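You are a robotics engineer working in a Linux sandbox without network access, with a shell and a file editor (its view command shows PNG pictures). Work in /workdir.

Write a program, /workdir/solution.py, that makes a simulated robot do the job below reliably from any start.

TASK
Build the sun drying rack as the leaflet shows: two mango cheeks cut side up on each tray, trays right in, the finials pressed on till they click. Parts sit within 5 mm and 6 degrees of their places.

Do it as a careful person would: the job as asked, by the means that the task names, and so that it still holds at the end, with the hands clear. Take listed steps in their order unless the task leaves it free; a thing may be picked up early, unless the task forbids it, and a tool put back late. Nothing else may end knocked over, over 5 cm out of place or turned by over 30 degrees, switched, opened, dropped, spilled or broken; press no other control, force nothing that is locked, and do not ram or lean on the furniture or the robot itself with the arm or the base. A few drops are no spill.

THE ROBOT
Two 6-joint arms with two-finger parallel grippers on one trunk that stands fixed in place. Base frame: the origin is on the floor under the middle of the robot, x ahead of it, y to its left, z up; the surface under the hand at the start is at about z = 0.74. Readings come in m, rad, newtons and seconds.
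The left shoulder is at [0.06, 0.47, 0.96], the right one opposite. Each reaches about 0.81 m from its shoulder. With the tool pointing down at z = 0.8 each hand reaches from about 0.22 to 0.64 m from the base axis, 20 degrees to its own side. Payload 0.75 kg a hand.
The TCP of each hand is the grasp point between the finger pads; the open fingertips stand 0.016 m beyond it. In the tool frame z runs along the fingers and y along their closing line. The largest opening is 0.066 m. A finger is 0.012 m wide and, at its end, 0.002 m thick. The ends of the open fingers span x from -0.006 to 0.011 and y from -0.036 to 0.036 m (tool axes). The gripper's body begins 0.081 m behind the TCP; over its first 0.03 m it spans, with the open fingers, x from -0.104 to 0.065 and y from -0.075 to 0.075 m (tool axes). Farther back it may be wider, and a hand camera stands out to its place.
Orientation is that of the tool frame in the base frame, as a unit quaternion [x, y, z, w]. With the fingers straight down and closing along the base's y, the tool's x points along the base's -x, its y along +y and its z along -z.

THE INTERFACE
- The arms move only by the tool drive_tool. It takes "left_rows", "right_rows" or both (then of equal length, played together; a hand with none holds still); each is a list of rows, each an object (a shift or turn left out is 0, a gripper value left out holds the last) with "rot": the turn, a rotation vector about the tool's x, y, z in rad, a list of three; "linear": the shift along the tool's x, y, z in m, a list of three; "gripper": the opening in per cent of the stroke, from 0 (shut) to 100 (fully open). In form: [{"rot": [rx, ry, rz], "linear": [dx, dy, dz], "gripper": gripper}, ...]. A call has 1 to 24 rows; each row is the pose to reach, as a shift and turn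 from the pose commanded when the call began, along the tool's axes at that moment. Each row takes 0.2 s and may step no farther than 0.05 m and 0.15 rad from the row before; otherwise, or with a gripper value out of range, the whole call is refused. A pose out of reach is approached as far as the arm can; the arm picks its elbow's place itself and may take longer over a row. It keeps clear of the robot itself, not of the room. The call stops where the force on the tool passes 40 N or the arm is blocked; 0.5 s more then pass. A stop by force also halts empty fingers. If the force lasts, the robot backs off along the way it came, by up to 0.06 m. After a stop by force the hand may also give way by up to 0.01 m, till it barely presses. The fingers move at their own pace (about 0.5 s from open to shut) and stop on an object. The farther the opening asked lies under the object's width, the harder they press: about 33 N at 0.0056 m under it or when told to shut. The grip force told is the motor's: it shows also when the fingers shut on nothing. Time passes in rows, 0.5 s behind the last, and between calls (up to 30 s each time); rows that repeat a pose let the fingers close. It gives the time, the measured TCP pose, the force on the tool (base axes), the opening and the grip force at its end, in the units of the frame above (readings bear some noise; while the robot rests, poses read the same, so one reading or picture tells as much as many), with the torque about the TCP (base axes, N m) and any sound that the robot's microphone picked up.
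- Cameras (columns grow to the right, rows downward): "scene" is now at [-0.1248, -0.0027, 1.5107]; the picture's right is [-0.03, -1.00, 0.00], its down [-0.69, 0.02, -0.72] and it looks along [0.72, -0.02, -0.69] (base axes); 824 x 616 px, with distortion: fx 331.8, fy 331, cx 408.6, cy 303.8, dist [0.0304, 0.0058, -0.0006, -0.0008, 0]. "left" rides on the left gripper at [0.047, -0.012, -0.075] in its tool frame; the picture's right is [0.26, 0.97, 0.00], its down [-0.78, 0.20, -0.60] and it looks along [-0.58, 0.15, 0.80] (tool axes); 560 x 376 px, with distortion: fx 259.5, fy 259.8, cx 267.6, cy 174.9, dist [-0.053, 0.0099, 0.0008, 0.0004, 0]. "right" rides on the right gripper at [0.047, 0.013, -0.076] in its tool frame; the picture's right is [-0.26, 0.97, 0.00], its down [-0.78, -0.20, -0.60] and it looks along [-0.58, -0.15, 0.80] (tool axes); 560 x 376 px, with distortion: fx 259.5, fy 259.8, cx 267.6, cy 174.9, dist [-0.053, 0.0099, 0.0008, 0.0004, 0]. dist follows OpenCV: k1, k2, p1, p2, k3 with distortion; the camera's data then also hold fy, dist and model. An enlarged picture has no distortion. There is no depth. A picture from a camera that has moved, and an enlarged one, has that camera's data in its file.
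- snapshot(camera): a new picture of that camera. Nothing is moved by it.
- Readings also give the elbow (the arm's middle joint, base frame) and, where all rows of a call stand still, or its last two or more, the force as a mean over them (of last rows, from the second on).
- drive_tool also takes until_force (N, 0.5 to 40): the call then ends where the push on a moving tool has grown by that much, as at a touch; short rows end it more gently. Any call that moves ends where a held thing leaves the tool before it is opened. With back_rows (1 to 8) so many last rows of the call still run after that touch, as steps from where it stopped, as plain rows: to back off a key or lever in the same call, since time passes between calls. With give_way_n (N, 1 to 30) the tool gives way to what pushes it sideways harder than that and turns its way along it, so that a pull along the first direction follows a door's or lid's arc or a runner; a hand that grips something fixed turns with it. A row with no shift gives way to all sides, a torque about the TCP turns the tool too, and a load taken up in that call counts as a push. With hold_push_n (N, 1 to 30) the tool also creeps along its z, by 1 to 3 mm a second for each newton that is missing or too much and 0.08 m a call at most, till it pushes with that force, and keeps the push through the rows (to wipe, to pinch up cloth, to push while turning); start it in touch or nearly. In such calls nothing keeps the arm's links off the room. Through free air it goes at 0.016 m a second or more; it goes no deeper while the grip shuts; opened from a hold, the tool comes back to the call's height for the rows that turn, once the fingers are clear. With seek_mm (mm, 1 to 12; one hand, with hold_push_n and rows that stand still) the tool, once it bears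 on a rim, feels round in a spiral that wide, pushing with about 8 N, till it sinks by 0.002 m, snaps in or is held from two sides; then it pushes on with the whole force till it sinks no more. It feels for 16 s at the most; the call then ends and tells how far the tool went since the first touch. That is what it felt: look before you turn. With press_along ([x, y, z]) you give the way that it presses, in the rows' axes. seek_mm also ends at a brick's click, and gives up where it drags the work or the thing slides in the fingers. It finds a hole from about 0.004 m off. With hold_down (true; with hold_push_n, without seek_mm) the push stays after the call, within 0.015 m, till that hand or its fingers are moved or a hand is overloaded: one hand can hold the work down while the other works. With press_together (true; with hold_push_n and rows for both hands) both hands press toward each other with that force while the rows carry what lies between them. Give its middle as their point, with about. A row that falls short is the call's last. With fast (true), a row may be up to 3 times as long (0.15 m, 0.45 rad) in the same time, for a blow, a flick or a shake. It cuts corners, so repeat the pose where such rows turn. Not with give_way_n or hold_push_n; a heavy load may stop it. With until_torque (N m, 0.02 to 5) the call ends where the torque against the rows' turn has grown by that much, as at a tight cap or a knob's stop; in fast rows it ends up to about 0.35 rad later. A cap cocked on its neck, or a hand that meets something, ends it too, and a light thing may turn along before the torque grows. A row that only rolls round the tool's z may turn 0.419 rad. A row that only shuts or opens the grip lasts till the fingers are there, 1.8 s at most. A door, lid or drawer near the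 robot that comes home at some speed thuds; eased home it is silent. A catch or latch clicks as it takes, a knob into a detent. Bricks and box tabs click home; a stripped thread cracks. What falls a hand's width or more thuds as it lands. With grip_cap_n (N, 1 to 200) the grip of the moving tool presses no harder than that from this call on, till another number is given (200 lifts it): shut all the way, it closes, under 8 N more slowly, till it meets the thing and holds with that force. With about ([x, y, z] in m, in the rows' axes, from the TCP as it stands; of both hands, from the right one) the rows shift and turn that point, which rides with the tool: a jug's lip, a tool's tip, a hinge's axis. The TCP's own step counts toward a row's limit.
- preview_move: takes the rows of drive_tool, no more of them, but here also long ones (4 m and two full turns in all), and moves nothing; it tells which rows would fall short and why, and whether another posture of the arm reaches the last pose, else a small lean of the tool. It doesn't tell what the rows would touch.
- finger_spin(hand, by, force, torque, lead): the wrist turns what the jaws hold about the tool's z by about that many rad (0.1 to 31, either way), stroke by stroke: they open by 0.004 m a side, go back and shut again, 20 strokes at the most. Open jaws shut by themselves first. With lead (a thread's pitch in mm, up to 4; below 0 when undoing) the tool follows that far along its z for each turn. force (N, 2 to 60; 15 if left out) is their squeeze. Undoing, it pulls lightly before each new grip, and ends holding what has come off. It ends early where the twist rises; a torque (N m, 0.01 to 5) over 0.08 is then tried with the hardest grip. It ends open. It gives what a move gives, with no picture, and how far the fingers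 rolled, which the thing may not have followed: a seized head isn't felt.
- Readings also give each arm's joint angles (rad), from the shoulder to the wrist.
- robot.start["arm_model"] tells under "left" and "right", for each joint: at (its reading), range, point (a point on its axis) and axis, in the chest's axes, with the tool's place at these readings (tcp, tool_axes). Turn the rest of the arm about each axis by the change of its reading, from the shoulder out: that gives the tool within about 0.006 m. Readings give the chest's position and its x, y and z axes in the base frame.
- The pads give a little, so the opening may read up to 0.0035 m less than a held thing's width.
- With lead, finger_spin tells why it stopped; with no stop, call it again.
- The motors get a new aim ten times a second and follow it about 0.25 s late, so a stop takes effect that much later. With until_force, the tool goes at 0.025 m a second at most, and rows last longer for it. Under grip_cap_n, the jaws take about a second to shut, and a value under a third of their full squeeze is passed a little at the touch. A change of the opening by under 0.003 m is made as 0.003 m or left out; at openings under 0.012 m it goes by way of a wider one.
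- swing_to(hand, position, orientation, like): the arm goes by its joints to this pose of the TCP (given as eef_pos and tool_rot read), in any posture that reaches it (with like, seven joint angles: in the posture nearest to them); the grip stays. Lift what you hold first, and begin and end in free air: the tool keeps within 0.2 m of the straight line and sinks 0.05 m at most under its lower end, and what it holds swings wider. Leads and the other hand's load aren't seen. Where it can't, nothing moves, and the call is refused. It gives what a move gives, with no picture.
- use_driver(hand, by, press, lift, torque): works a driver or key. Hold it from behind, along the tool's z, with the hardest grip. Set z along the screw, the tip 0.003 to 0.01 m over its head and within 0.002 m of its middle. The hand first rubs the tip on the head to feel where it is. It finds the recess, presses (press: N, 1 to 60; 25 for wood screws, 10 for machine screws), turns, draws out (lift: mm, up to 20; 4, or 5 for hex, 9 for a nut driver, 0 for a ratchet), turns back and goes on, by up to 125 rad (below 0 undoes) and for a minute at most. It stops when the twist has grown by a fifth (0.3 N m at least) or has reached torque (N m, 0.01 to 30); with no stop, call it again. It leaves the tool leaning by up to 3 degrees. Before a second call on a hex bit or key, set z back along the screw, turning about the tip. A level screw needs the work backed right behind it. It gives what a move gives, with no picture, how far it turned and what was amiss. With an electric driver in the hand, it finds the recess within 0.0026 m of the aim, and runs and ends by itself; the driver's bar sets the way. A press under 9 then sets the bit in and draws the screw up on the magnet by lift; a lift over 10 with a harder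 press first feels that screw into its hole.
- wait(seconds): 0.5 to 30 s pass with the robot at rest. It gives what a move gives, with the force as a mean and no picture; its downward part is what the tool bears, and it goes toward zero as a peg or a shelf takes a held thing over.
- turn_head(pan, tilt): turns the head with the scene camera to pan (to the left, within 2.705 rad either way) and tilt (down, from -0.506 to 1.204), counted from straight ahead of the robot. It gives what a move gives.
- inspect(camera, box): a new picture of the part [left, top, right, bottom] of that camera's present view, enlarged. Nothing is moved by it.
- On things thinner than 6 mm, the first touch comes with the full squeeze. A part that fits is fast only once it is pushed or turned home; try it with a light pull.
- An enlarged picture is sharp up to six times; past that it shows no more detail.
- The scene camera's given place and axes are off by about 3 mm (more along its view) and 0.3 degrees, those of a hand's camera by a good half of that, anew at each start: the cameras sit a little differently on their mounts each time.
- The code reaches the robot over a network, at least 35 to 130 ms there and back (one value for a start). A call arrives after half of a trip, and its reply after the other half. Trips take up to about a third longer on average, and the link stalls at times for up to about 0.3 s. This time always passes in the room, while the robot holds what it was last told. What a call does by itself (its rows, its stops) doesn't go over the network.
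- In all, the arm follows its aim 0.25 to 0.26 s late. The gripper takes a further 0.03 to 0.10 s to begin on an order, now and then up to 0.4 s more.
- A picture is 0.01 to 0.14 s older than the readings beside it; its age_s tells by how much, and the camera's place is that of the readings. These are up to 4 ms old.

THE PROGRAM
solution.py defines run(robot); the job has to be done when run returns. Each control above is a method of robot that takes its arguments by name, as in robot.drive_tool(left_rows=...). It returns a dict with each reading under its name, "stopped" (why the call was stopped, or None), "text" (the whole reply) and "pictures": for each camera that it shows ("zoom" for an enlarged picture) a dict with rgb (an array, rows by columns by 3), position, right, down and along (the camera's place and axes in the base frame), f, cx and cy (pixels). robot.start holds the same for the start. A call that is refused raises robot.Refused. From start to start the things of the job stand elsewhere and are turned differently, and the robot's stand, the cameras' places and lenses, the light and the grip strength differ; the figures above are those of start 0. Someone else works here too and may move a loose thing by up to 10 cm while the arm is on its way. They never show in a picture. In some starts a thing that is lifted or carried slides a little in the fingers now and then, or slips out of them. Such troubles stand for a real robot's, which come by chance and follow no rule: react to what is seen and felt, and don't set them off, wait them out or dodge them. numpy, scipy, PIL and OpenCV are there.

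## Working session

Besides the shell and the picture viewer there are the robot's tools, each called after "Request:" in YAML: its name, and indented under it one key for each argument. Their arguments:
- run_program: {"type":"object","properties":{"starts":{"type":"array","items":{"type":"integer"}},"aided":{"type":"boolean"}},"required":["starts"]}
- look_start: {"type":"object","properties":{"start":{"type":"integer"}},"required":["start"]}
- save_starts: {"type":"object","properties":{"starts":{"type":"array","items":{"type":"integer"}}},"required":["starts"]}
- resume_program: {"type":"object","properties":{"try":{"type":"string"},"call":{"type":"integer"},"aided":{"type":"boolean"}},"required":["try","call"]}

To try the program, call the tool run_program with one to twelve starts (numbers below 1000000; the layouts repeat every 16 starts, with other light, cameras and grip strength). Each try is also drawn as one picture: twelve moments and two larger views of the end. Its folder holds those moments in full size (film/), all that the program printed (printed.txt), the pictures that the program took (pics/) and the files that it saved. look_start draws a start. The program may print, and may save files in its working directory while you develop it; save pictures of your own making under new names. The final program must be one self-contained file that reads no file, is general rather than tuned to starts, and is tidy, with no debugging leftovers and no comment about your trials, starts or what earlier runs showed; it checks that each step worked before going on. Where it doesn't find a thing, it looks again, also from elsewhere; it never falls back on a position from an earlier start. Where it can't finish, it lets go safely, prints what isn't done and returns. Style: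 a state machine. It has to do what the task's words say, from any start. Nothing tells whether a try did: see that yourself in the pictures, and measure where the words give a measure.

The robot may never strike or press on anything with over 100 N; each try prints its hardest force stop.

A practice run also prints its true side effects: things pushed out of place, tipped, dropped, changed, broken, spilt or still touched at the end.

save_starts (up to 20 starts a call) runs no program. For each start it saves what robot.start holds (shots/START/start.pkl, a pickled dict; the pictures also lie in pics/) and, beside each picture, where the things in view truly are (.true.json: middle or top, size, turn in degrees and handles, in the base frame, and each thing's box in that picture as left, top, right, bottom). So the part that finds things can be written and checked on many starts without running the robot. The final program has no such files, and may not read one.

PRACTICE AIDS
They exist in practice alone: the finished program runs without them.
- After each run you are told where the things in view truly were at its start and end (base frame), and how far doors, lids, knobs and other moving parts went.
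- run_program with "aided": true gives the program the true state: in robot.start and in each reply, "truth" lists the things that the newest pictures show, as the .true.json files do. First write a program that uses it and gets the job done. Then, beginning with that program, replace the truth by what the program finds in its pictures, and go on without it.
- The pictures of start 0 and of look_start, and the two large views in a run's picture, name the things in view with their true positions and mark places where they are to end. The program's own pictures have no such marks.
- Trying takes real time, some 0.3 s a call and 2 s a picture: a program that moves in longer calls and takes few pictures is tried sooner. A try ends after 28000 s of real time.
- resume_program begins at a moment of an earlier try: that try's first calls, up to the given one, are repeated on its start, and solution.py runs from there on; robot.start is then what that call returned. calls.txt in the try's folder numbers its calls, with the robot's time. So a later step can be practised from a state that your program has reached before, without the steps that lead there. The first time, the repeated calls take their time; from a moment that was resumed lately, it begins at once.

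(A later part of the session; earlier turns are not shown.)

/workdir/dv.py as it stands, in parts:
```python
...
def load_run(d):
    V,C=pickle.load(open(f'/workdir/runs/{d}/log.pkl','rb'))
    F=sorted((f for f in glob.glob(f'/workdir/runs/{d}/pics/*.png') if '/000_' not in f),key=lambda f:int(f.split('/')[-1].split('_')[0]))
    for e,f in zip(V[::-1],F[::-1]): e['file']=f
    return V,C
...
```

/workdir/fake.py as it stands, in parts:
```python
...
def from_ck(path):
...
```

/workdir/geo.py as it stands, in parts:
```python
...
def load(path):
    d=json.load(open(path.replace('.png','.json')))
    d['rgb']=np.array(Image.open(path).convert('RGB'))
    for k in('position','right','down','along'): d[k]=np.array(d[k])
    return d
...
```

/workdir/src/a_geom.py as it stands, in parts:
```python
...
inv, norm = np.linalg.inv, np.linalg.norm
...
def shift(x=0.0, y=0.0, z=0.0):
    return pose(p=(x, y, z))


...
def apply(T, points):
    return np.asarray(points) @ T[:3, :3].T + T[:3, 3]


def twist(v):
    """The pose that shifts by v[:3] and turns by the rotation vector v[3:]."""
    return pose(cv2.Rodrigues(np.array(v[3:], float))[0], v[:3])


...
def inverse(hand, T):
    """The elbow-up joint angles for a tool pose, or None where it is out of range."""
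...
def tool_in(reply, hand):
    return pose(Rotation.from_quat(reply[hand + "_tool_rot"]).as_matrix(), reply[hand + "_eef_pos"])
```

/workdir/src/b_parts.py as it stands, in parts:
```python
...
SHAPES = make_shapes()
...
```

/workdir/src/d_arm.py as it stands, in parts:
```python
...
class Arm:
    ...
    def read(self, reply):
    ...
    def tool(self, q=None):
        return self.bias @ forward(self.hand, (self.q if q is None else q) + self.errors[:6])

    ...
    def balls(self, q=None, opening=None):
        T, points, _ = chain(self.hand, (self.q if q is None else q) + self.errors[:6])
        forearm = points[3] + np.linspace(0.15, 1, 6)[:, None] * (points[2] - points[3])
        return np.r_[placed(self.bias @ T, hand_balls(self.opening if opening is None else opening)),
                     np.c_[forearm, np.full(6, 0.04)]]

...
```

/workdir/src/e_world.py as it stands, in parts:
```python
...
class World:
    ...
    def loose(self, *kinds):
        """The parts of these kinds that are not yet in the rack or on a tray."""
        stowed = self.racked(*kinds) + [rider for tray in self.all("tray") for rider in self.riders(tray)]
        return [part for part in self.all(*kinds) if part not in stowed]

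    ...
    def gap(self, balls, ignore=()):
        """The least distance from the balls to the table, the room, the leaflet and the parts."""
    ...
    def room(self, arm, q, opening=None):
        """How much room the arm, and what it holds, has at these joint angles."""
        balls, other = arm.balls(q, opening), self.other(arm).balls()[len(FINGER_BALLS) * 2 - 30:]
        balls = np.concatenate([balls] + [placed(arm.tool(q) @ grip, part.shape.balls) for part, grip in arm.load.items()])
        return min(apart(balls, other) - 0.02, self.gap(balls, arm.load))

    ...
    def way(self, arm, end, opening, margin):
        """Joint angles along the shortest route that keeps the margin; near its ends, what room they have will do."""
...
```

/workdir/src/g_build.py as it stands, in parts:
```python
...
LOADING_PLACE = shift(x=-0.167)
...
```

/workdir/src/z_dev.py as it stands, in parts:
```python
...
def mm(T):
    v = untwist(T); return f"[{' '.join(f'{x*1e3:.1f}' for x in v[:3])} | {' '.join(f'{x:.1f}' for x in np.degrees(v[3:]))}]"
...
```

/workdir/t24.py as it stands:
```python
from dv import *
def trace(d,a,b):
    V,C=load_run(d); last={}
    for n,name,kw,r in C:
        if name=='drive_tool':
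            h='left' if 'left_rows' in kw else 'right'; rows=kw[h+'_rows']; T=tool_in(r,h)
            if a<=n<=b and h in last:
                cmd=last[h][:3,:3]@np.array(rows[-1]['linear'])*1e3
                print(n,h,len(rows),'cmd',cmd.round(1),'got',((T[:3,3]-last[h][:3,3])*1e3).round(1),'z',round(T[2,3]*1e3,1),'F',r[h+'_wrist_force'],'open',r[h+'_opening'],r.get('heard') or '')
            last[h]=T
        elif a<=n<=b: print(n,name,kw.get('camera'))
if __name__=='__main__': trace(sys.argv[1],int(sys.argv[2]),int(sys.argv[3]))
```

View /workdir/pics/a.png

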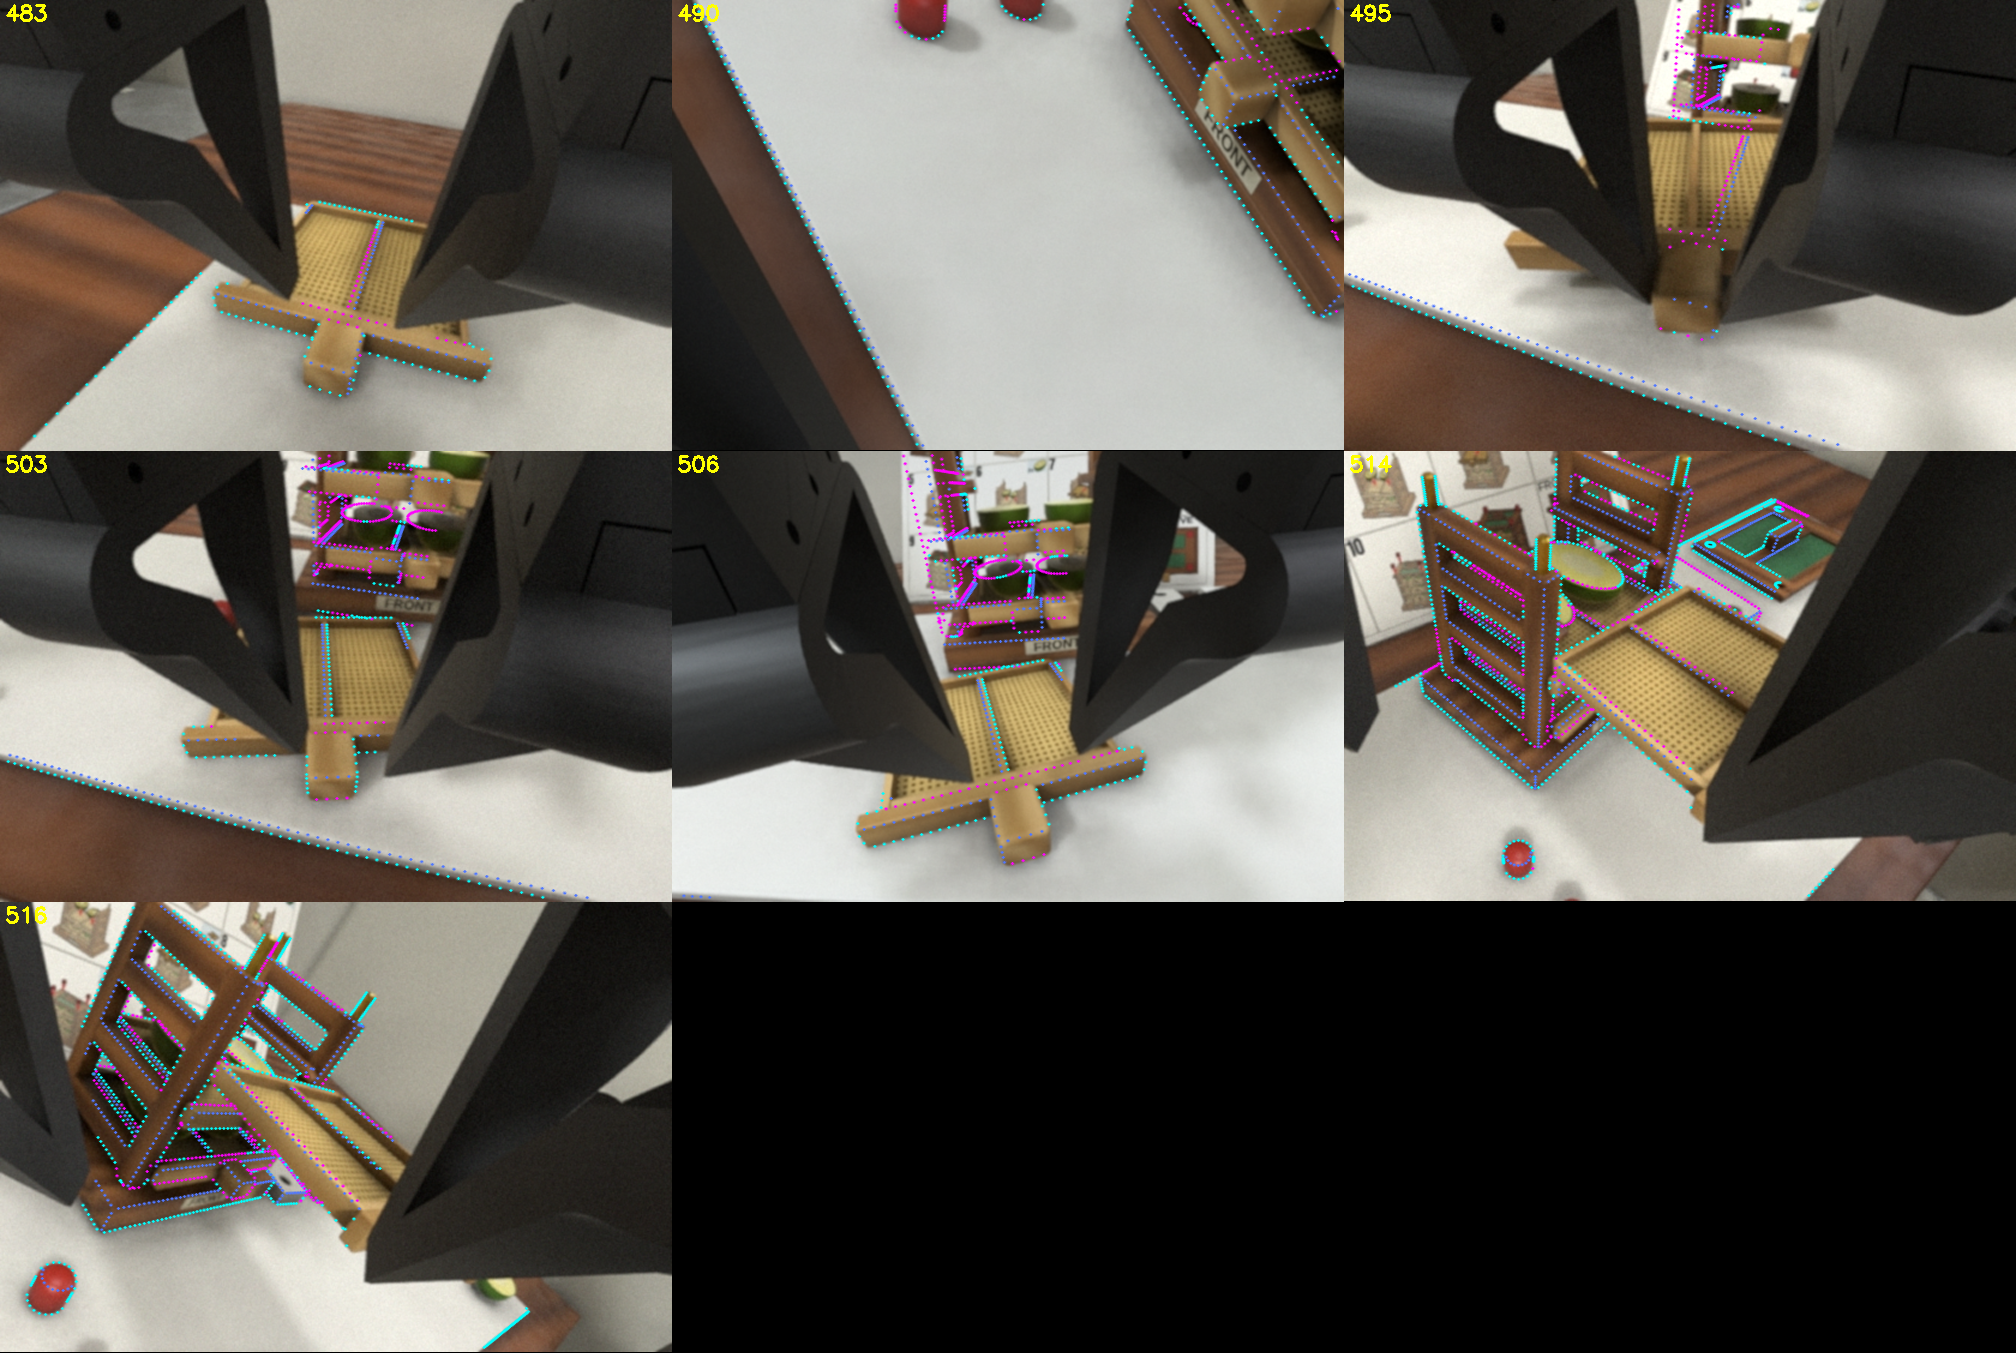

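```bash
cd /workdir && cat > t30.py <<'E'
exec(open('fake.py').read())
w=from_ck(glob.glob('runs/030_start35/ck_0481*')[0]); arm=w.left
V,C=load_run('030_start35'); C={c[0]:c for c in C}
tray=w.loose('tray')[0]
arm.read(C[487][3]); arm.load={tray:inv(arm.tool())@tray.T}
arm.read(C[488][3]); 
end=tool_in(C[494][3],'left')
rows=C[493][2]['left_rows']; 
# aim before the call: rebuild from the chain of commanded poses
aim=None
for n in sorted(C):
    _,name,kw,r=C[n]
    if name=='drive_tool' and 'left_rows' in kw:
        if aim is None: aim=tool_in(pickle.load(open('shots/3/start.pkl','rb')),'left')
        if n in(493,494):
            for row in kw['left_rows']:
                T=aim@twist(row['linear']+row['rot']); pass
        aim=aim@twist(kw['left_rows'][-1]['linear']+kw['left_rows'][-1]['rot'])
arm=w.left; arm.read(C[488][3]); arm.goal=arm.q
goal=shift(z=.02)@w.base.T@LOADING_PLACE@inv(arm.grip)
path=w.way(arm,goal,arm.opening,.014); print(bool(path))
path=path or w.way(arm,goal,arm.opening,.004)
print(len(tray.shape.points),len(tray.shape.balls))
for q in path[::2]:
    T=arm.tool(q)@arm.grip; dense=np.c_[apply(T,tray.shape.points),np.zeros(len(tray.shape.points))]
    print(mm(inv(w.base.T)@T),round(w.room(arm,q)*1e3,1),round(w.gap(dense,arm.load)*1e3,1))
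for k,s in SHAPES.items(): print(k,len(s.points),len(s.balls),(norm(s.points[:,None]-s.balls[:,:3],axis=2).min(1).max()*1e3).round(1))
E
python3 t30.py
```

```text
True
396 99
[  3.3 350.8  29.4  -0.2  -0.3   0.3] 27.2 29.1
[-10.  350.8  46.1  -0.2  -0.3   0.3] 43.8 44.2
[-16.7 350.8  54.4  -0.2  -0.3   0.3] 49.7 48.2
[-27.2 329.5  52.3  -0.2  -0.2   0.3] 50.0 52.0
[-37.6 308.2  50.1  -0.2  -0.2   0.3] 47.9 49.8
[-48.1 286.9  48.   -0.1  -0.2   0.3] 43.5 45.4
[-58.6 265.6  45.8  -0.1  -0.2   0.3] 35.2 36.4
[-69.1 244.3  43.7  -0.1  -0.2   0.2] 24.6 27.1
[-79.5 223.   41.5  -0.1  -0.2   0.2] 22.7 24.8
[-90.  201.7  39.4  -0.1  -0.1   0.2] 19.2 21.2
[-100.5  180.4   37.2   -0.1   -0.1    0.2] 17.1 18.4
[-111.   159.1   35.1   -0.1   -0.1    0.2] 14.0 16.0
[-121.5  137.8   32.9   -0.1   -0.1    0.1] 7.7 8.2
[-131.9  116.5   30.8   -0.1   -0.1    0.1] -0.5 -0.1
[-142.4   95.2   28.6   -0.    -0.1    0.1] -3.4 8.9
[-152.9   73.9   26.5   -0.    -0.     0.1] -4.3 7.6
[-163.4   52.6   24.3   -0.    -0.     0. ] -14.6 5.3
[-173.8   31.3   22.2   -0.    -0.     0. ] -26.4 7.7
[-184.3   10.    20.     0.     0.    -0. ] -26.8 20.0
[-175.7    5.    20.    -0.     0.    -0. ] -34.7 20.0
base 400 100 8.3
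holder 164 82 4.2
ladder 720 103 18.5
roof 530 106 14.6
tray 396 99 12.7
cheek 55 55 0.0
finial 52 52 0.0
mat 1196 120 20.9
```

```bash
cd /workdir && sed -i 's/^arm=w.left; arm.read(C\[488\]\[3\])/w.right.read(C[492][3]); arm=w.left; arm.read(C[488][3])/' t30.py && cat >> t30.py <<'E'
print('sent rows')
aim=None
# commanded poses of call 493, from the end of 494 backwards is not known; use the measured start
T0=tool_in(C[488][3],'left')
for row in C[493][2]['left_rows'][::2]:
    T=T0@twist(row['linear']+row['rot']); q=inverse('left',T); P=arm.tool(q)@arm.grip
    print(mm(inv(w.base.T)@P))
E
python3 t30.py
```

```text
False
396 99
[  3.3 350.8  29.4  -0.2  -0.3   0.3] 27.2 29.1
[-16.7 350.8  29.4  -0.2  -0.3   0.3] 27.2 29.1
[-36.7 350.8  29.4  -0.2  -0.3   0.3] 27.2 29.1
[-46.7 350.8  29.4  -0.2  -0.3   0.3] 27.2 29.1
[-55.6 328.8  30.4  -0.2  -0.2   0.3] 28.2 30.1
[-64.4 306.8  31.4  -0.2  -0.2   0.3] 26.2 28.2
[-73.3 284.8  32.4  -0.1  -0.2   0.3] 15.6 17.0
[-82.2 262.8  33.4  -0.1  -0.2   0.3] 13.9 15.4
[-91.1 240.9  34.5  -0.1  -0.2   0.2] 14.3 16.3
[-100.   218.9   35.5   -0.1   -0.2    0.2] 18.6 17.7
[-108.8  196.9   36.5   -0.1   -0.1    0.2] 17.9 19.9
[-117.7  174.9   37.5   -0.1   -0.1    0.2] 16.3 18.3
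[-126.6  152.9   38.5   -0.1   -0.1    0.1] 15.8 17.6
[-135.5  130.9   39.5   -0.1   -0.1    0.1] 11.4 10.9
[-144.4  108.9   40.5   -0.1   -0.1    0.1] 9.4 11.4
[-153.2   87.    41.5   -0.    -0.1    0.1] 17.9 19.4
[-162.1   65.    42.5   -0.    -0.     0.1] 5.1 5.4
[-171.    43.    43.5   -0.    -0.     0. ] 12.1 14.1
[-179.9   21.    44.5   -0.    -0.     0. ] 16.7 23.0
[-184.3   10.    45.    -0.     0.    -0. ] 12.3 27.4
[-172.8    3.3   28.3   -0.     0.     0. ] 13.9 15.9
base 400 100 8.3
holder 164 82 4.2
ladder 720 103 18.5
roof 530 106 14.6
tray 396 99 12.7
cheek 55 55 0.0
finial 52 52 0.0
mat 1196 120 20.9
sent rows
[ -7.7 351.6  26.7  -0.1   0.    0.2]
[-27.5 351.3  26.7  -0.1   0.1   0.2]
[-52.4 348.2  27.   -0.2   0.1   0.2]
[-66.2 319.8  15.3   0.8   1.3   0.2]
[-79.5 285.4  17.3   0.8   1.3   0.3]
[-94.  248.2  19.4   0.7   1.2   0.3]
[-109.2  209.2   21.6    0.7    1.1    0.4]
[-124.5  169.8   23.8    0.7    1.     0.4]
[-139.7  131.    25.9    0.7    0.9    0.4]
[-154.1   94.1   27.9    0.7    0.8    0.5]
[-167.4   60.2   29.7    0.7    0.8    0.6]
[-179.1   30.6   31.2    0.7    0.7    0.7]
```

```bash
cd /workdir && awk '/checkpoint 6[0-9][0-9]|checkpoint 7[0-2]/{p=1} p' runs/030_start34/log.txt | cut -c1-190 | sed -n 14,75p; python3 t24.py 030_start34 646 660
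```

```text
  measure 634 31 0.84 moved [-1.1 0.3 0.2 | 4.4 0.5 -0.1] bias [0.3 -0.9 0.6 | 0.0 -0.1 0.1]
  align [-1.7 0.4 0.0 | 4.8 0.6 0.2] ['[-0.6 64.5 10.1 | 0.4 -0.1 0.1]', '[-0.5 -65.3 10.3 | -0.2 -0.9 180.0]']
   fits [(32, 0.8), (32, 0.83)]
  measure 640 32 0.8 moved [0.0 0.1 0.1 | -0.8 0.2 -0.0] bias [0.5 -0.7 0.5 | 0.0 -0.1 0.1]
  align [-0.3 0.3 0.2 | -0.8 0.2 0.2] ['[-0.6 64.5 10.1 | 0.4 -0.1 0.1]', '[-0.5 -65.4 10.3 | -0.2 -0.7 179.9]']
  measure 643 32 0.87 moved [0.1 0.6 0.1 | 1.0 -0.2 0.0] bias [0.9 -0.8 0.4 | 0.0 -0.1 -0.1]
  entered [0.2 0.7 -5.6 | 1.0 -0.4 0.2] [2.1, 1.2, 4.4]
   fits [(61, 0.82), (60, 0.93)]
  confirm 647 finial 60 0.93 [-0.7 -0.5 1.3 | 3.5 0.9 0.0]
== checkpoint 647 press_finial t 923.8 1201
   fits [(32, 0.62), (32, 0.66)]
  recheck 650 finial 32 0.62 [0.2 -0.4 0.0 | -0.0 0.0 0.0]
press right [-51.5 -68.1 222.3 | 1.7 135.9 4.2]
  pressed 13 False [-3.0 -2.2 1.7 | 0.2 -0.5 -0.2] [-1.3, -3.1, 5.2]
   # 654 940.6 ['heard: pop']
  pressed 19 False [-0.6 -4.3 4.7 | 0.4 -0.1 -0.2] [1.0, 0.0, 6.4]
  pressed 25 False [-0.5 -5.0 4.8 | 0.6 -0.1 -0.1] [1.2, 0.6, 3.7]
  pressed 30 False [-0.4 -4.6 4.4 | 0.6 -0.2 -0.3] [-3.1, -4.0, 4.7]
TROUBLE 656 the finial did not click
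== checkpoint 656 recover t 945.8 1235
   rss 445
== checkpoint 657 check_rack t 947.4 1238
   # 664 962.8 ['heard: thud']
   fits [(299, 0.77), (299, 0.81)]
  rack 667 [-0.2 1.7 0.0 | 0.0 -0.0 0.0] [('ladder', 408, 0.84, '[0.2 65.5 10.0 | 0.4 -0.3 0.1]'), ('ladder', 359, 0.83, '[-0.3 -65.7 9.7 | -0.2 0.7 179.7]'), ('roof', 482, 0.86, '[-1.0 0.1 
TROUBLE 667 a finial is no longer in the rack
== checkpoint 667 recover t 965.5 1257
== checkpoint 667 search t 965.5 1257
  guess finial [509.8 -89.8 934.5 | 3.3 1.0 -0.2] 109 0.09
  guess finial [410.7 146.9 748.0 | -0.0 -0.0 -1.7] 0 0.0
TROUBLE 677 a finial was not found
== checkpoint 677 recover t 987.9 1271
== checkpoint 677 search t 987.9 1271
  guess finial [347.0 -223.0 750.4 | 0.3 0.2 -47.9] 154 0.78
  guess finial [339.4 -222.6 755.1 | 2.2 85.7 -2.3] 165 0.58
  guess finial [344.5 -232.0 757.2 | -55.0 72.2 58.4] 181 0.83
  guess finial [346.0 -231.7 756.9 | -60.2 68.4 66.6] 163 0.89
  guess finial [351.4 -229.9 759.3 | -104.5 43.0 98.3] 170 0.49
  guess finial [357.7 -223.0 757.2 | 136.0 0.6 -117.1] 172 0.68
  guess finial [348.6 -213.0 756.9 | 78.7 67.0 -73.5] 158 0.97
  guess finial [348.5 -212.9 756.6 | 77.3 68.6 -72.5] 166 0.98
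  guess finial [343.0 -213.5 757.3 | 53.5 78.8 -52.8] 184 0.57
== checkpoint 729 set_finial t 1058.1 1325
pick finial right grasp [-7.4 2.0 22.5 | 17.0 129.1 -7.9]
   fits [(31, 0.84), (31, 0.87)]
  recheck 732 finial 31 0.84 [0.1 0.2 -0.2 | 0.5 -0.1 0.0]
  at grasp [0.5 0.8 -0.5 | -0.0 0.1 -0.1]
  closed 0.019 30.8 [0.8 0.6 0.3 | 0.1 -0.1 -0.1]
  measure 742 28 0.87 moved [-0.4 -0.1 0.8 | -1.9 -3.9 -0.0] bias [0.5 -0.6 0.4 | 0.1 0.2 -0.2] base [-0.4 1.9 0.0 | 0.0 -0.0 0.0]
   fits [(30, 0.82), (30, 0.81)]
  measure 745 30 0.82 moved [-0.6 0.0 -0.3 | -0.1 -0.2 -0.0] bias [-0.1 -0.1 0.5 | 0.0 0.0 -0.1]
  align [0.1 0.2 -1.0 | -0.5 -0.5 0.2] ['[0.1 65.2 10.0 | 0.1 -0.3 0.0]', '[-0.2 -65.6 9.7 | -0.2 0.6 179.5]']
   fits [(31, 0.81), (30, 0.77)]
  measure 748 31 0.81 moved [-0.1 0.1 -0.2 | -0.1 -0.4 -0.0] bias [-0.3 0.3 0.4 | -0.0 0.1 -0.1]
  entered [-0.2 0.4 -7.7 | -0.4 -0.2 0.2] [1.4, 2.4, 4.0]
   fits [(61, 0.78), (61, 0.79)]
  confirm 752 finial 61 0.78 [-0.3 1.0 0.4 | 0.1 0.0 0.0]
== checkpoint 752 press_finial t 1095.9 1357
   fits [(30, 0.8), (30, 0.7)]
  recheck 754 finial 30 0.8 [0.2 1.4 -0.0 | -0.0 0.0 0.1]
press right [-51.0 -65.5 221.4 | -35.2 131.2 14.7]
  pressed 13 False [-1.7 0.9 -0.1 | -0.3 -0.6 -0.3] [-1.1, -0.6, 6.1]
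646 inspect left
647 snapshot right
648 left 16 cmd [-164.9  329.1   27.5] got [-164.9  327.4   35.8] z 1018.1 F [7.7, -3.3, 2.8] open 0.0658 
649 right 18 cmd [ -5.6  25.9 -29.1] got [-8.2 22.9 -9.1] z 988.3 F [-8.0, -8.7, -0.9] open 0.0 
650 snapshot right
651 right 3 cmd [ -0.6  -2.1 -15.4] got [ 1.7  0.9 -8.8] z 979.5 F [1.1, 2.1, 4.6] open 0.0 
652 right 4 cmd [ 0.   0.1 -6.9] got [ 1.2 -0.1 -6.6] z 972.9 F [1.4, 3.0, 6.0] open 0.0 
653 right 10 cmd [ 0. -0.  0.] got [ 2.5 -2.3 -0.4] z 972.5 F [-1.3, -3.1, 5.2] open 0.0 
654 right 10 cmd [-0.  0. -0.] got [ 0.3 -1.7 -3.7] z 968.8 F [1.0, 0.0, 6.4] open 0.0 pop
655 right 10 cmd [ 0. -0.  0.] got [-0.1 -0.4  0.1] z 968.9 F [1.2, 0.6, 3.7] open 0.0 
656 right 10 cmd [-0. -0.  0.] got [-0.2  0.   0.1] z 969.0 F [-3.1, -4.0, 4.7] open 0.0 
657 right 5 cmd [ 3.5 -4.  55.2] got [-0.3  1.3 29.5] z 998.5 F [-0.6, -1.0, -6.3] open 0.0 
658 right 14 cmd [-176.5 -273.    13.8] got [-174.1 -272.6   23. ] z 1021.5 F [7.6, 3.0, 1.3] open 0.0 
659 left 13 cmd [-165.  -259.7   31.5] got [-164.6 -255.7   32.3] z 1050.4 F [-1.2, 8.9, -4.0] open 0.0658 
660 inspect left
```

```bash
cd /workdir && for d in runs/030_start*; do awk -v d=${d#runs/030_start} '/confirm .* finial/{c=$0; sub(/.*\[/,"[",c)} /^press /{h=$2; p=$0; sub(/.*\[/,"[",p)} /pressed/{x=$0; sub(/\] \[.*/,"]",x); print d,h,c,p,x}' $d/log.txt; done | sed 's/  pressed//' | cut -c1-170; grep -c "snap" runs/030_start*/log.txt | tr '\n' ' '
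```

```text
32 right [0.6 0.8 1.3 | 0.1 0.0 -0.0] [41.3 -66.1 222.3 | -17.6 134.1 7.4]  13 False [-0.5 1.2 -1.1 | -0.2 -0.1 -0.3]
32 right [0.6 0.8 1.3 | 0.1 0.0 -0.0] [41.3 -66.1 222.3 | -17.6 134.1 7.4]  19 False [-1.0 1.0 -0.2 | -0.2 -0.3 -0.4]
32 right [0.6 0.8 1.3 | 0.1 0.0 -0.0] [41.3 -66.1 222.3 | -17.6 134.1 7.4]  25 True [-0.3 -0.8 -0.5 | 0.0 -0.1 -0.0]
32 left [-0.8 0.0 1.6 | 0.0 0.0 -0.0] [41.1 67.5 222.6 | 35.2 131.2 -14.5]  13 True [0.3 0.7 0.4 | 0.1 0.2 0.1]
32 right [0.0 -0.2 2.2 | 1.5 0.1 -0.0] [-51.8 -66.3 223.2 | 0.8 135.1 1.8]  13 False [-0.8 -0.5 -0.8 | 0.0 -0.0 -0.2]
32 right [0.0 -0.2 2.2 | 1.5 0.1 -0.0] [-51.8 -66.3 223.2 | 0.8 135.1 1.8]  19 False [-0.5 -0.2 -0.5 | 0.1 -0.1 -0.2]
32 right [0.0 -0.2 2.2 | 1.5 0.1 -0.0] [-51.8 -66.3 223.2 | 0.8 135.1 1.8]  25 True [0.3 -1.1 -0.0 | 0.3 0.2 -0.1]
32 right [-0.7 -1.2 1.7 | 0.1 -0.1 0.0] [-50.5 60.3 222.7 | -52.3 126.4 21.7]  13 False [-1.9 0.6 0.4 | -0.0 -0.4 0.0]
32 right [-0.7 -1.2 1.7 | 0.1 -0.1 0.0] [-50.5 60.3 222.7 | -52.3 126.4 21.7]  19 True [-0.4 -0.7 0.0 | 0.1 -0.0 0.2]
33 right [0.5 0.8 1.1 | -0.1 -0.1 0.0] [41.0 -64.3 222.0 | -0.1 134.9 -0.1]  13 True [0.7 -0.3 0.3 | -0.1 0.1 -0.4]
33 left [-0.0 0.6 1.2 | 0.0 -0.1 0.0] [42.7 70.8 222.1 | 69.2 119.8 -28.6]  13 True [0.8 -0.5 0.3 | -0.1 -0.2 -0.4]
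33 right [-0.2 0.5 0.9 | -0.0 -0.1 -0.0] [-51.6 -64.5 221.9 | 0.0 134.9 -0.1]  13 True [0.9 0.1 -0.3 | 0.0 -0.1 -0.1]
33 right [0.0 1.0 1.3 | -0.1 0.0 -0.0] [-50.7 63.2 222.2 | -35.3 131.2 14.5]  13 True [-0.1 -3.0 1.4 | 0.2 -0.0 -0.2]
34 right [-0.5 -1.4 1.3 | 0.0 -0.0 -0.0] [40.7 -67.9 222.2 | -17.6 134.0 7.3]  13 False [-1.1 -0.7 0.3 | -0.0 -0.4 -0.3]
34 right [-0.5 -1.4 1.3 | 0.0 -0.0 -0.0] [40.7 -67.9 222.2 | -17.6 134.0 7.3]  19 True [-0.5 -1.0 0.1 | -0.0 -0.3 -0.1]
34 left [-0.8 -1.8 1.2 | 1.9 0.7 -0.0] [41.5 68.8 221.6 | 67.0 115.4 -30.9]  13 True [0.3 0.5 -0.1 | -0.0 -0.1 -0.4]
34 right [-0.7 -0.5 1.3 | 3.5 0.9 0.0] [-51.5 -68.1 222.3 | 1.7 135.9 4.2]  13 False [-3.0 -2.2 1.7 | 0.2 -0.5 -0.2]
34 right [-0.7 -0.5 1.3 | 3.5 0.9 0.0] [-51.5 -68.1 222.3 | 1.7 135.9 4.2]  19 False [-0.6 -4.3 4.7 | 0.4 -0.1 -0.2]
34 right [-0.7 -0.5 1.3 | 3.5 0.9 0.0] [-51.5 -68.1 222.3 | 1.7 135.9 4.2]  25 False [-0.5 -5.0 4.8 | 0.6 -0.1 -0.1]
34 right [-0.7 -0.5 1.3 | 3.5 0.9 0.0] [-51.5 -68.1 222.3 | 1.7 135.9 4.2]  30 False [-0.4 -4.6 4.4 | 0.6 -0.2 -0.3]
34 right [-0.3 1.0 0.4 | 0.1 0.0 0.0] [-51.0 -65.5 221.4 | -35.2 131.2 14.7]  13 False [-1.7 0.9 -0.1 | -0.3 -0.6 -0.3]
34 right [-0.3 1.0 0.4 | 0.1 0.0 0.0] [-51.0 -65.5 221.4 | -35.2 131.2 14.7]  19 True [-0.1 1.0 0.0 | -0.3 -0.2 -0.4]
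34 left [-0.9 -1.3 1.7 | -4.1 -0.3 0.0] [-52.7 66.7 222.6 | -1.9 134.6 -4.9]  13 True [0.6 -0.1 0.6 | 0.1 -0.1 0.1]
35 right [0.5 0.4 0.7 | -0.0 -0.0 0.0] [41.4 -64.7 221.7 | -0.0 135.0 0.0]  13 True [0.2 0.3 -0.5 | -0.0 -0.3 -0.2]
35 right [0.1 0.5 0.8 | 0.0 0.1 -0.0] [41.0 63.9 221.8 | -17.6 134.1 7.3]  13 False [-1.0 0.8 -0.4 | -0.1 -0.3 -0.2]
35 right [0.1 0.5 0.8 | 0.0 0.1 -0.0] [41.0 63.9 221.8 | -17.6 134.1 7.3]  19 True [-0.4 0.4 -0.8 | 0.1 0.0 0.3]
35 right [0.6 -0.0 1.2 | -0.2 -0.0 -0.0] [-50.7 -65.4 222.2 | -0.1 135.0 -0.2]  13 True [0.1 -0.6 1.0 | -0.1 0.2 -0.1]
35 right [-0.6 -0.1 1.5 | 3.4 0.4 0.0] [-52.0 63.2 222.5 | 1.6 135.4 4.0]  13 True [0.4 -0.3 0.5 | 0.2 -0.3 -0.4]
36 right [-0.4 1.2 1.5 | -0.1 0.0 0.0] [40.0 -63.8 222.5 | -0.1 135.0 -0.1]  13 False [-2.1 -1.0 -0.2 | 0.0 -0.4 0.1]
36 right [-0.4 1.2 1.5 | -0.1 0.0 0.0] [40.0 -63.8 222.5 | -0.1 135.0 -0.1]  19 True [-0.4 -1.2 0.1 | 0.3 -0.2 0.0]
36 right [-0.7 0.1 1.9 | 0.1 -0.1 -0.0] [40.6 62.1 222.8 | -31.1 131.9 12.9]  13 False [-0.8 -4.8 2.1 | 0.2 -0.3 0.2]
36 right [-0.7 0.1 1.9 | 0.1 -0.1 -0.0] [40.6 62.1 222.8 | -31.1 131.9 12.9]  19 True [-0.7 -5.1 2.4 | 0.3 -0.3 0.2]
36 right [-0.9 1.3 1.8 | 2.7 2.3 0.0] [-51.3 -65.4 223.0 | 1.2 137.2 3.3]  13 True [-0.6 -1.2 0.2 | -0.0 -0.1 -0.4]
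36 right [-1.3 0.7 1.9 | 3.2 -0.9 -0.0] [-53.7 63.6 222.7 | 1.5 134.1 3.8]  13 True [-0.8 -1.8 1.4 | 0.3 -0.1 -0.2]
37 right [0.1 1.1 1.3 | 0.1 0.0 -0.0] [39.5 -66.3 221.5 | -16.6 127.2 8.3]  13 True [0.1 -1.5 -0.1 | 0.3 0.1 -0.1]
37 left [-0.8 0.8 1.8 | -3.7 0.5 0.0] [36.2 75.9 218.7 | 41.0 104.4 -32.9]  13 True [-0.1 -0.3 0.1 | -0.1 0.1 -0.4]
37 right [-0.2 0.2 1.3 | 0.1 0.0 -0.0] [-51.5 -65.4 222.3 | 0.2 135.0 -0.0]  13 True [-1.0 -1.2 0.5 | 0.1 -0.2 -0.1]
37 left [-1.0 -0.6 1.6 | 0.1 -0.0 0.0] [-51.1 68.7 222.5 | 52.6 126.4 -21.7]  13 True [-0.2 0.0 0.4 | 0.1 -0.2 0.1]
38 right [1.4 -0.1 0.3 | 0.0 0.1 0.0] [42.2 -66.4 221.3 | -17.6 134.2 7.3]  13 True [0.5 -1.1 0.5 | 0.3 -0.1 0.1]
38 left [0.5 0.2 0.9 | 0.5 1.7 -0.0] [43.6 71.5 221.2 | 66.1 115.6 -32.8]  13 False [-1.3 1.8 -0.8 | -0.4 -0.3 -0.4]
38 left [0.5 0.2 0.9 | 0.5 1.7 -0.0] [43.6 71.5 221.2 | 66.1 115.6 -32.8]  19 True [0.0 1.2 -0.6 | -0.2 0.1 -0.3]
38 right [0.8 -0.1 1.1 | 3.0 0.1 -0.0] [-50.8 -66.3 222.1 | 1.4 135.0 3.6]  13 False [-0.2 -0.9 1.0 | 0.1 -0.1 -0.1]
38 right [0.8 -0.1 1.1 | 3.0 0.1 -0.0] [-50.8 -66.3 222.1 | 1.4 135.0 3.6]  19 False [-0.3 -1.9 1.4 | 0.3 -0.1 -0.1]
38 right [0.8 -0.1 1.1 | 3.0 0.1 -0.0] [-50.8 -66.3 222.1 | 1.4 135.0 3.6]  25 True [0.5 -1.9 1.8 | 0.2 -0.1 -0.1]
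38 left [0.3 0.3 1.6 | -3.3 -0.5 -0.0] [-51.4 67.6 222.5 | -1.5 134.4 -3.9]  13 True [0.1 0.4 0.8 | -0.0 -0.1 0.3]
39 right [-0.1 1.8 1.4 | 0.1 0.0 -0.0] [41.2 -64.6 222.3 | -17.6 134.1 7.4]  13 True [-0.4 -0.5 1.8 | -0.1 -0.6 -0.4]
39 left [0.6 1.5 1.7 | -0.0 0.1 0.0] [42.5 72.8 221.9 | 65.9 113.9 -32.2]  13 True [-0.4 1.0 -1.8 | -0.0 -0.2 0.1]
39 right [0.1 1.1 1.7 | -0.1 0.0 -0.0] [-51.2 -63.9 222.7 | 0.0 135.0 -0.2]  13 True [0.1 -0.9 0.9 | 0.2 -0.2 -0.6]
39 right [-0.1 1.8 2.1 | -0.0 0.0 -0.0] [-50.0 62.9 223.1 | -52.3 126.5 21.6]  13 True [-0.2 -1.2 2.0 | 0.2 -0.4 0.0]
41 right [-1.6 0.8 0.8 | -0.0 -0.1 -0.0] [39.4 -65.4 221.8 | -17.8 133.9 7.3]  13 True [-0.1 -1.0 -0.1 | 0.2 -0.2 -0.1]
41 left [-1.3 0.6 0.7 | 0.2 0.0 -0.0] [41.1 69.4 221.7 | 52.5 126.5 -21.5]  13 True [-0.6 0.5 0.5 | -0.0 -0.4 -0.3]
41 right [-1.5 1.6 0.5 | -0.1 -0.1 -0.0] [-52.7 -63.9 221.5 | -0.1 134.9 -0.1]  13 False [-2.0 -0.9 0.4 | -0.2 -0.6 -0.2]
41 right [-1.5 1.6 0.5 | -0.1 -0.1 -0.0] [-52.7 -63.9 221.5 | -0.1 134.9 -0.1]  19 True [-0.4 -0.7 0.3 | -0.2 -0.4 -0.1]
41 left [-1.5 0.6 0.9 | -0.1 -0.1 0.0] [-53.1 65.9 221.8 | -0.0 134.9 -0.1]  13 False [-0.6 -1.1 -1.0 | 0.3 -0.4 0.3]
41 left [-1.5 0.6 0.9 | -0.1 -0.1 0.0] [-53.1 65.9 221.8 | -0.0 134.9 -0.1]  19 True [0.3 -0.3 -0.4 | 0.2 -0.2 0.2]
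42 right [-0.1 -0.1 1.1 | -0.0 -0.1 -0.0] [40.8 -65.2 222.0 | 0.0 134.9 -0.0]  13 True [-0.8 0.1 -0.1 | -0.3 -0.2 -0.2]
42 right [-0.5 0.3 1.1 | -0.0 -0.0 -0.0] [39.4 61.6 221.2 | -33.4 124.4 16.3]  13 True [0.4 1.5 0.1 | -0.1 -0.1 -0.1]
42 right [-0.4 0.1 1.5 | 3.4 1.1 0.0] [-51.7 -66.9 222.5 | 1.6 136.1 4.1]  13 True [-0.7 -1.0 0.3 | 0.1 -0.2 -0.2]
42 right [-1.1 1.2 1.6 | -0.1 0.0 0.0] [-52.8 65.0 222.6 | -17.7 134.1 7.2]  13 False [-2.3 -1.2 1.0 | 0.1 -0.6 -0.2]
42 right [-1.1 1.2 1.6 | -0.1 0.0 0.0] [-52.8 65.0 222.6 | -17.7 134.1 7.2]  19 True [-1.2 -2.2 1.8 | 0.1 -0.4 -0.2]
43 right [0.2 0.5 1.5 | -0.1 0.1 0.0] [41.1 -65.9 222.5 | -17.7 134.1 7.2]  13 True [-0.9 -3.7 -0.1 | 0.3 -0.3 -0.3]
43 left [-0.5 0.4 1.3 | -0.0 -0.0 0.0] [41.0 68.2 222.3 | 35.1 131.2 -14.6]  13 True [0.5 1.7 -0.3 | -0.3 0.4 -0.0]
43 right [-0.1 1.4 1.5 | -0.2 -0.0 -0.0] [-51.4 -63.9 222.5 | -0.1 135.0 -0.2]  13 True [0.0 -1.5 0.2 | 0.1 -0.0 -0.3]
43 right [-0.4 0.1 1.8 | -0.1 -0.1 0.0] [-50.2 61.1 222.8 | -52.4 126.4 21.6]  13 True [-0.0 -1.3 0.7 | 0.2 -0.2 -0.1]
runs/030_start32/log.txt:4 runs/030_start33/log.txt:4 runs/030_start34/log.txt:4 runs/030_start35/log.txt:4 runs/030_start36/log.txt:4 runs/030_start37/log.txt:4 runs/030_start38/log.txt:4 runs/030_start39/log.txt:4 runs/030_start40/log.txt:0 runs/030_start41/log.txt:4 runs/030_start42/log.txt:4 runs/030_start43/log.txt:4 
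```

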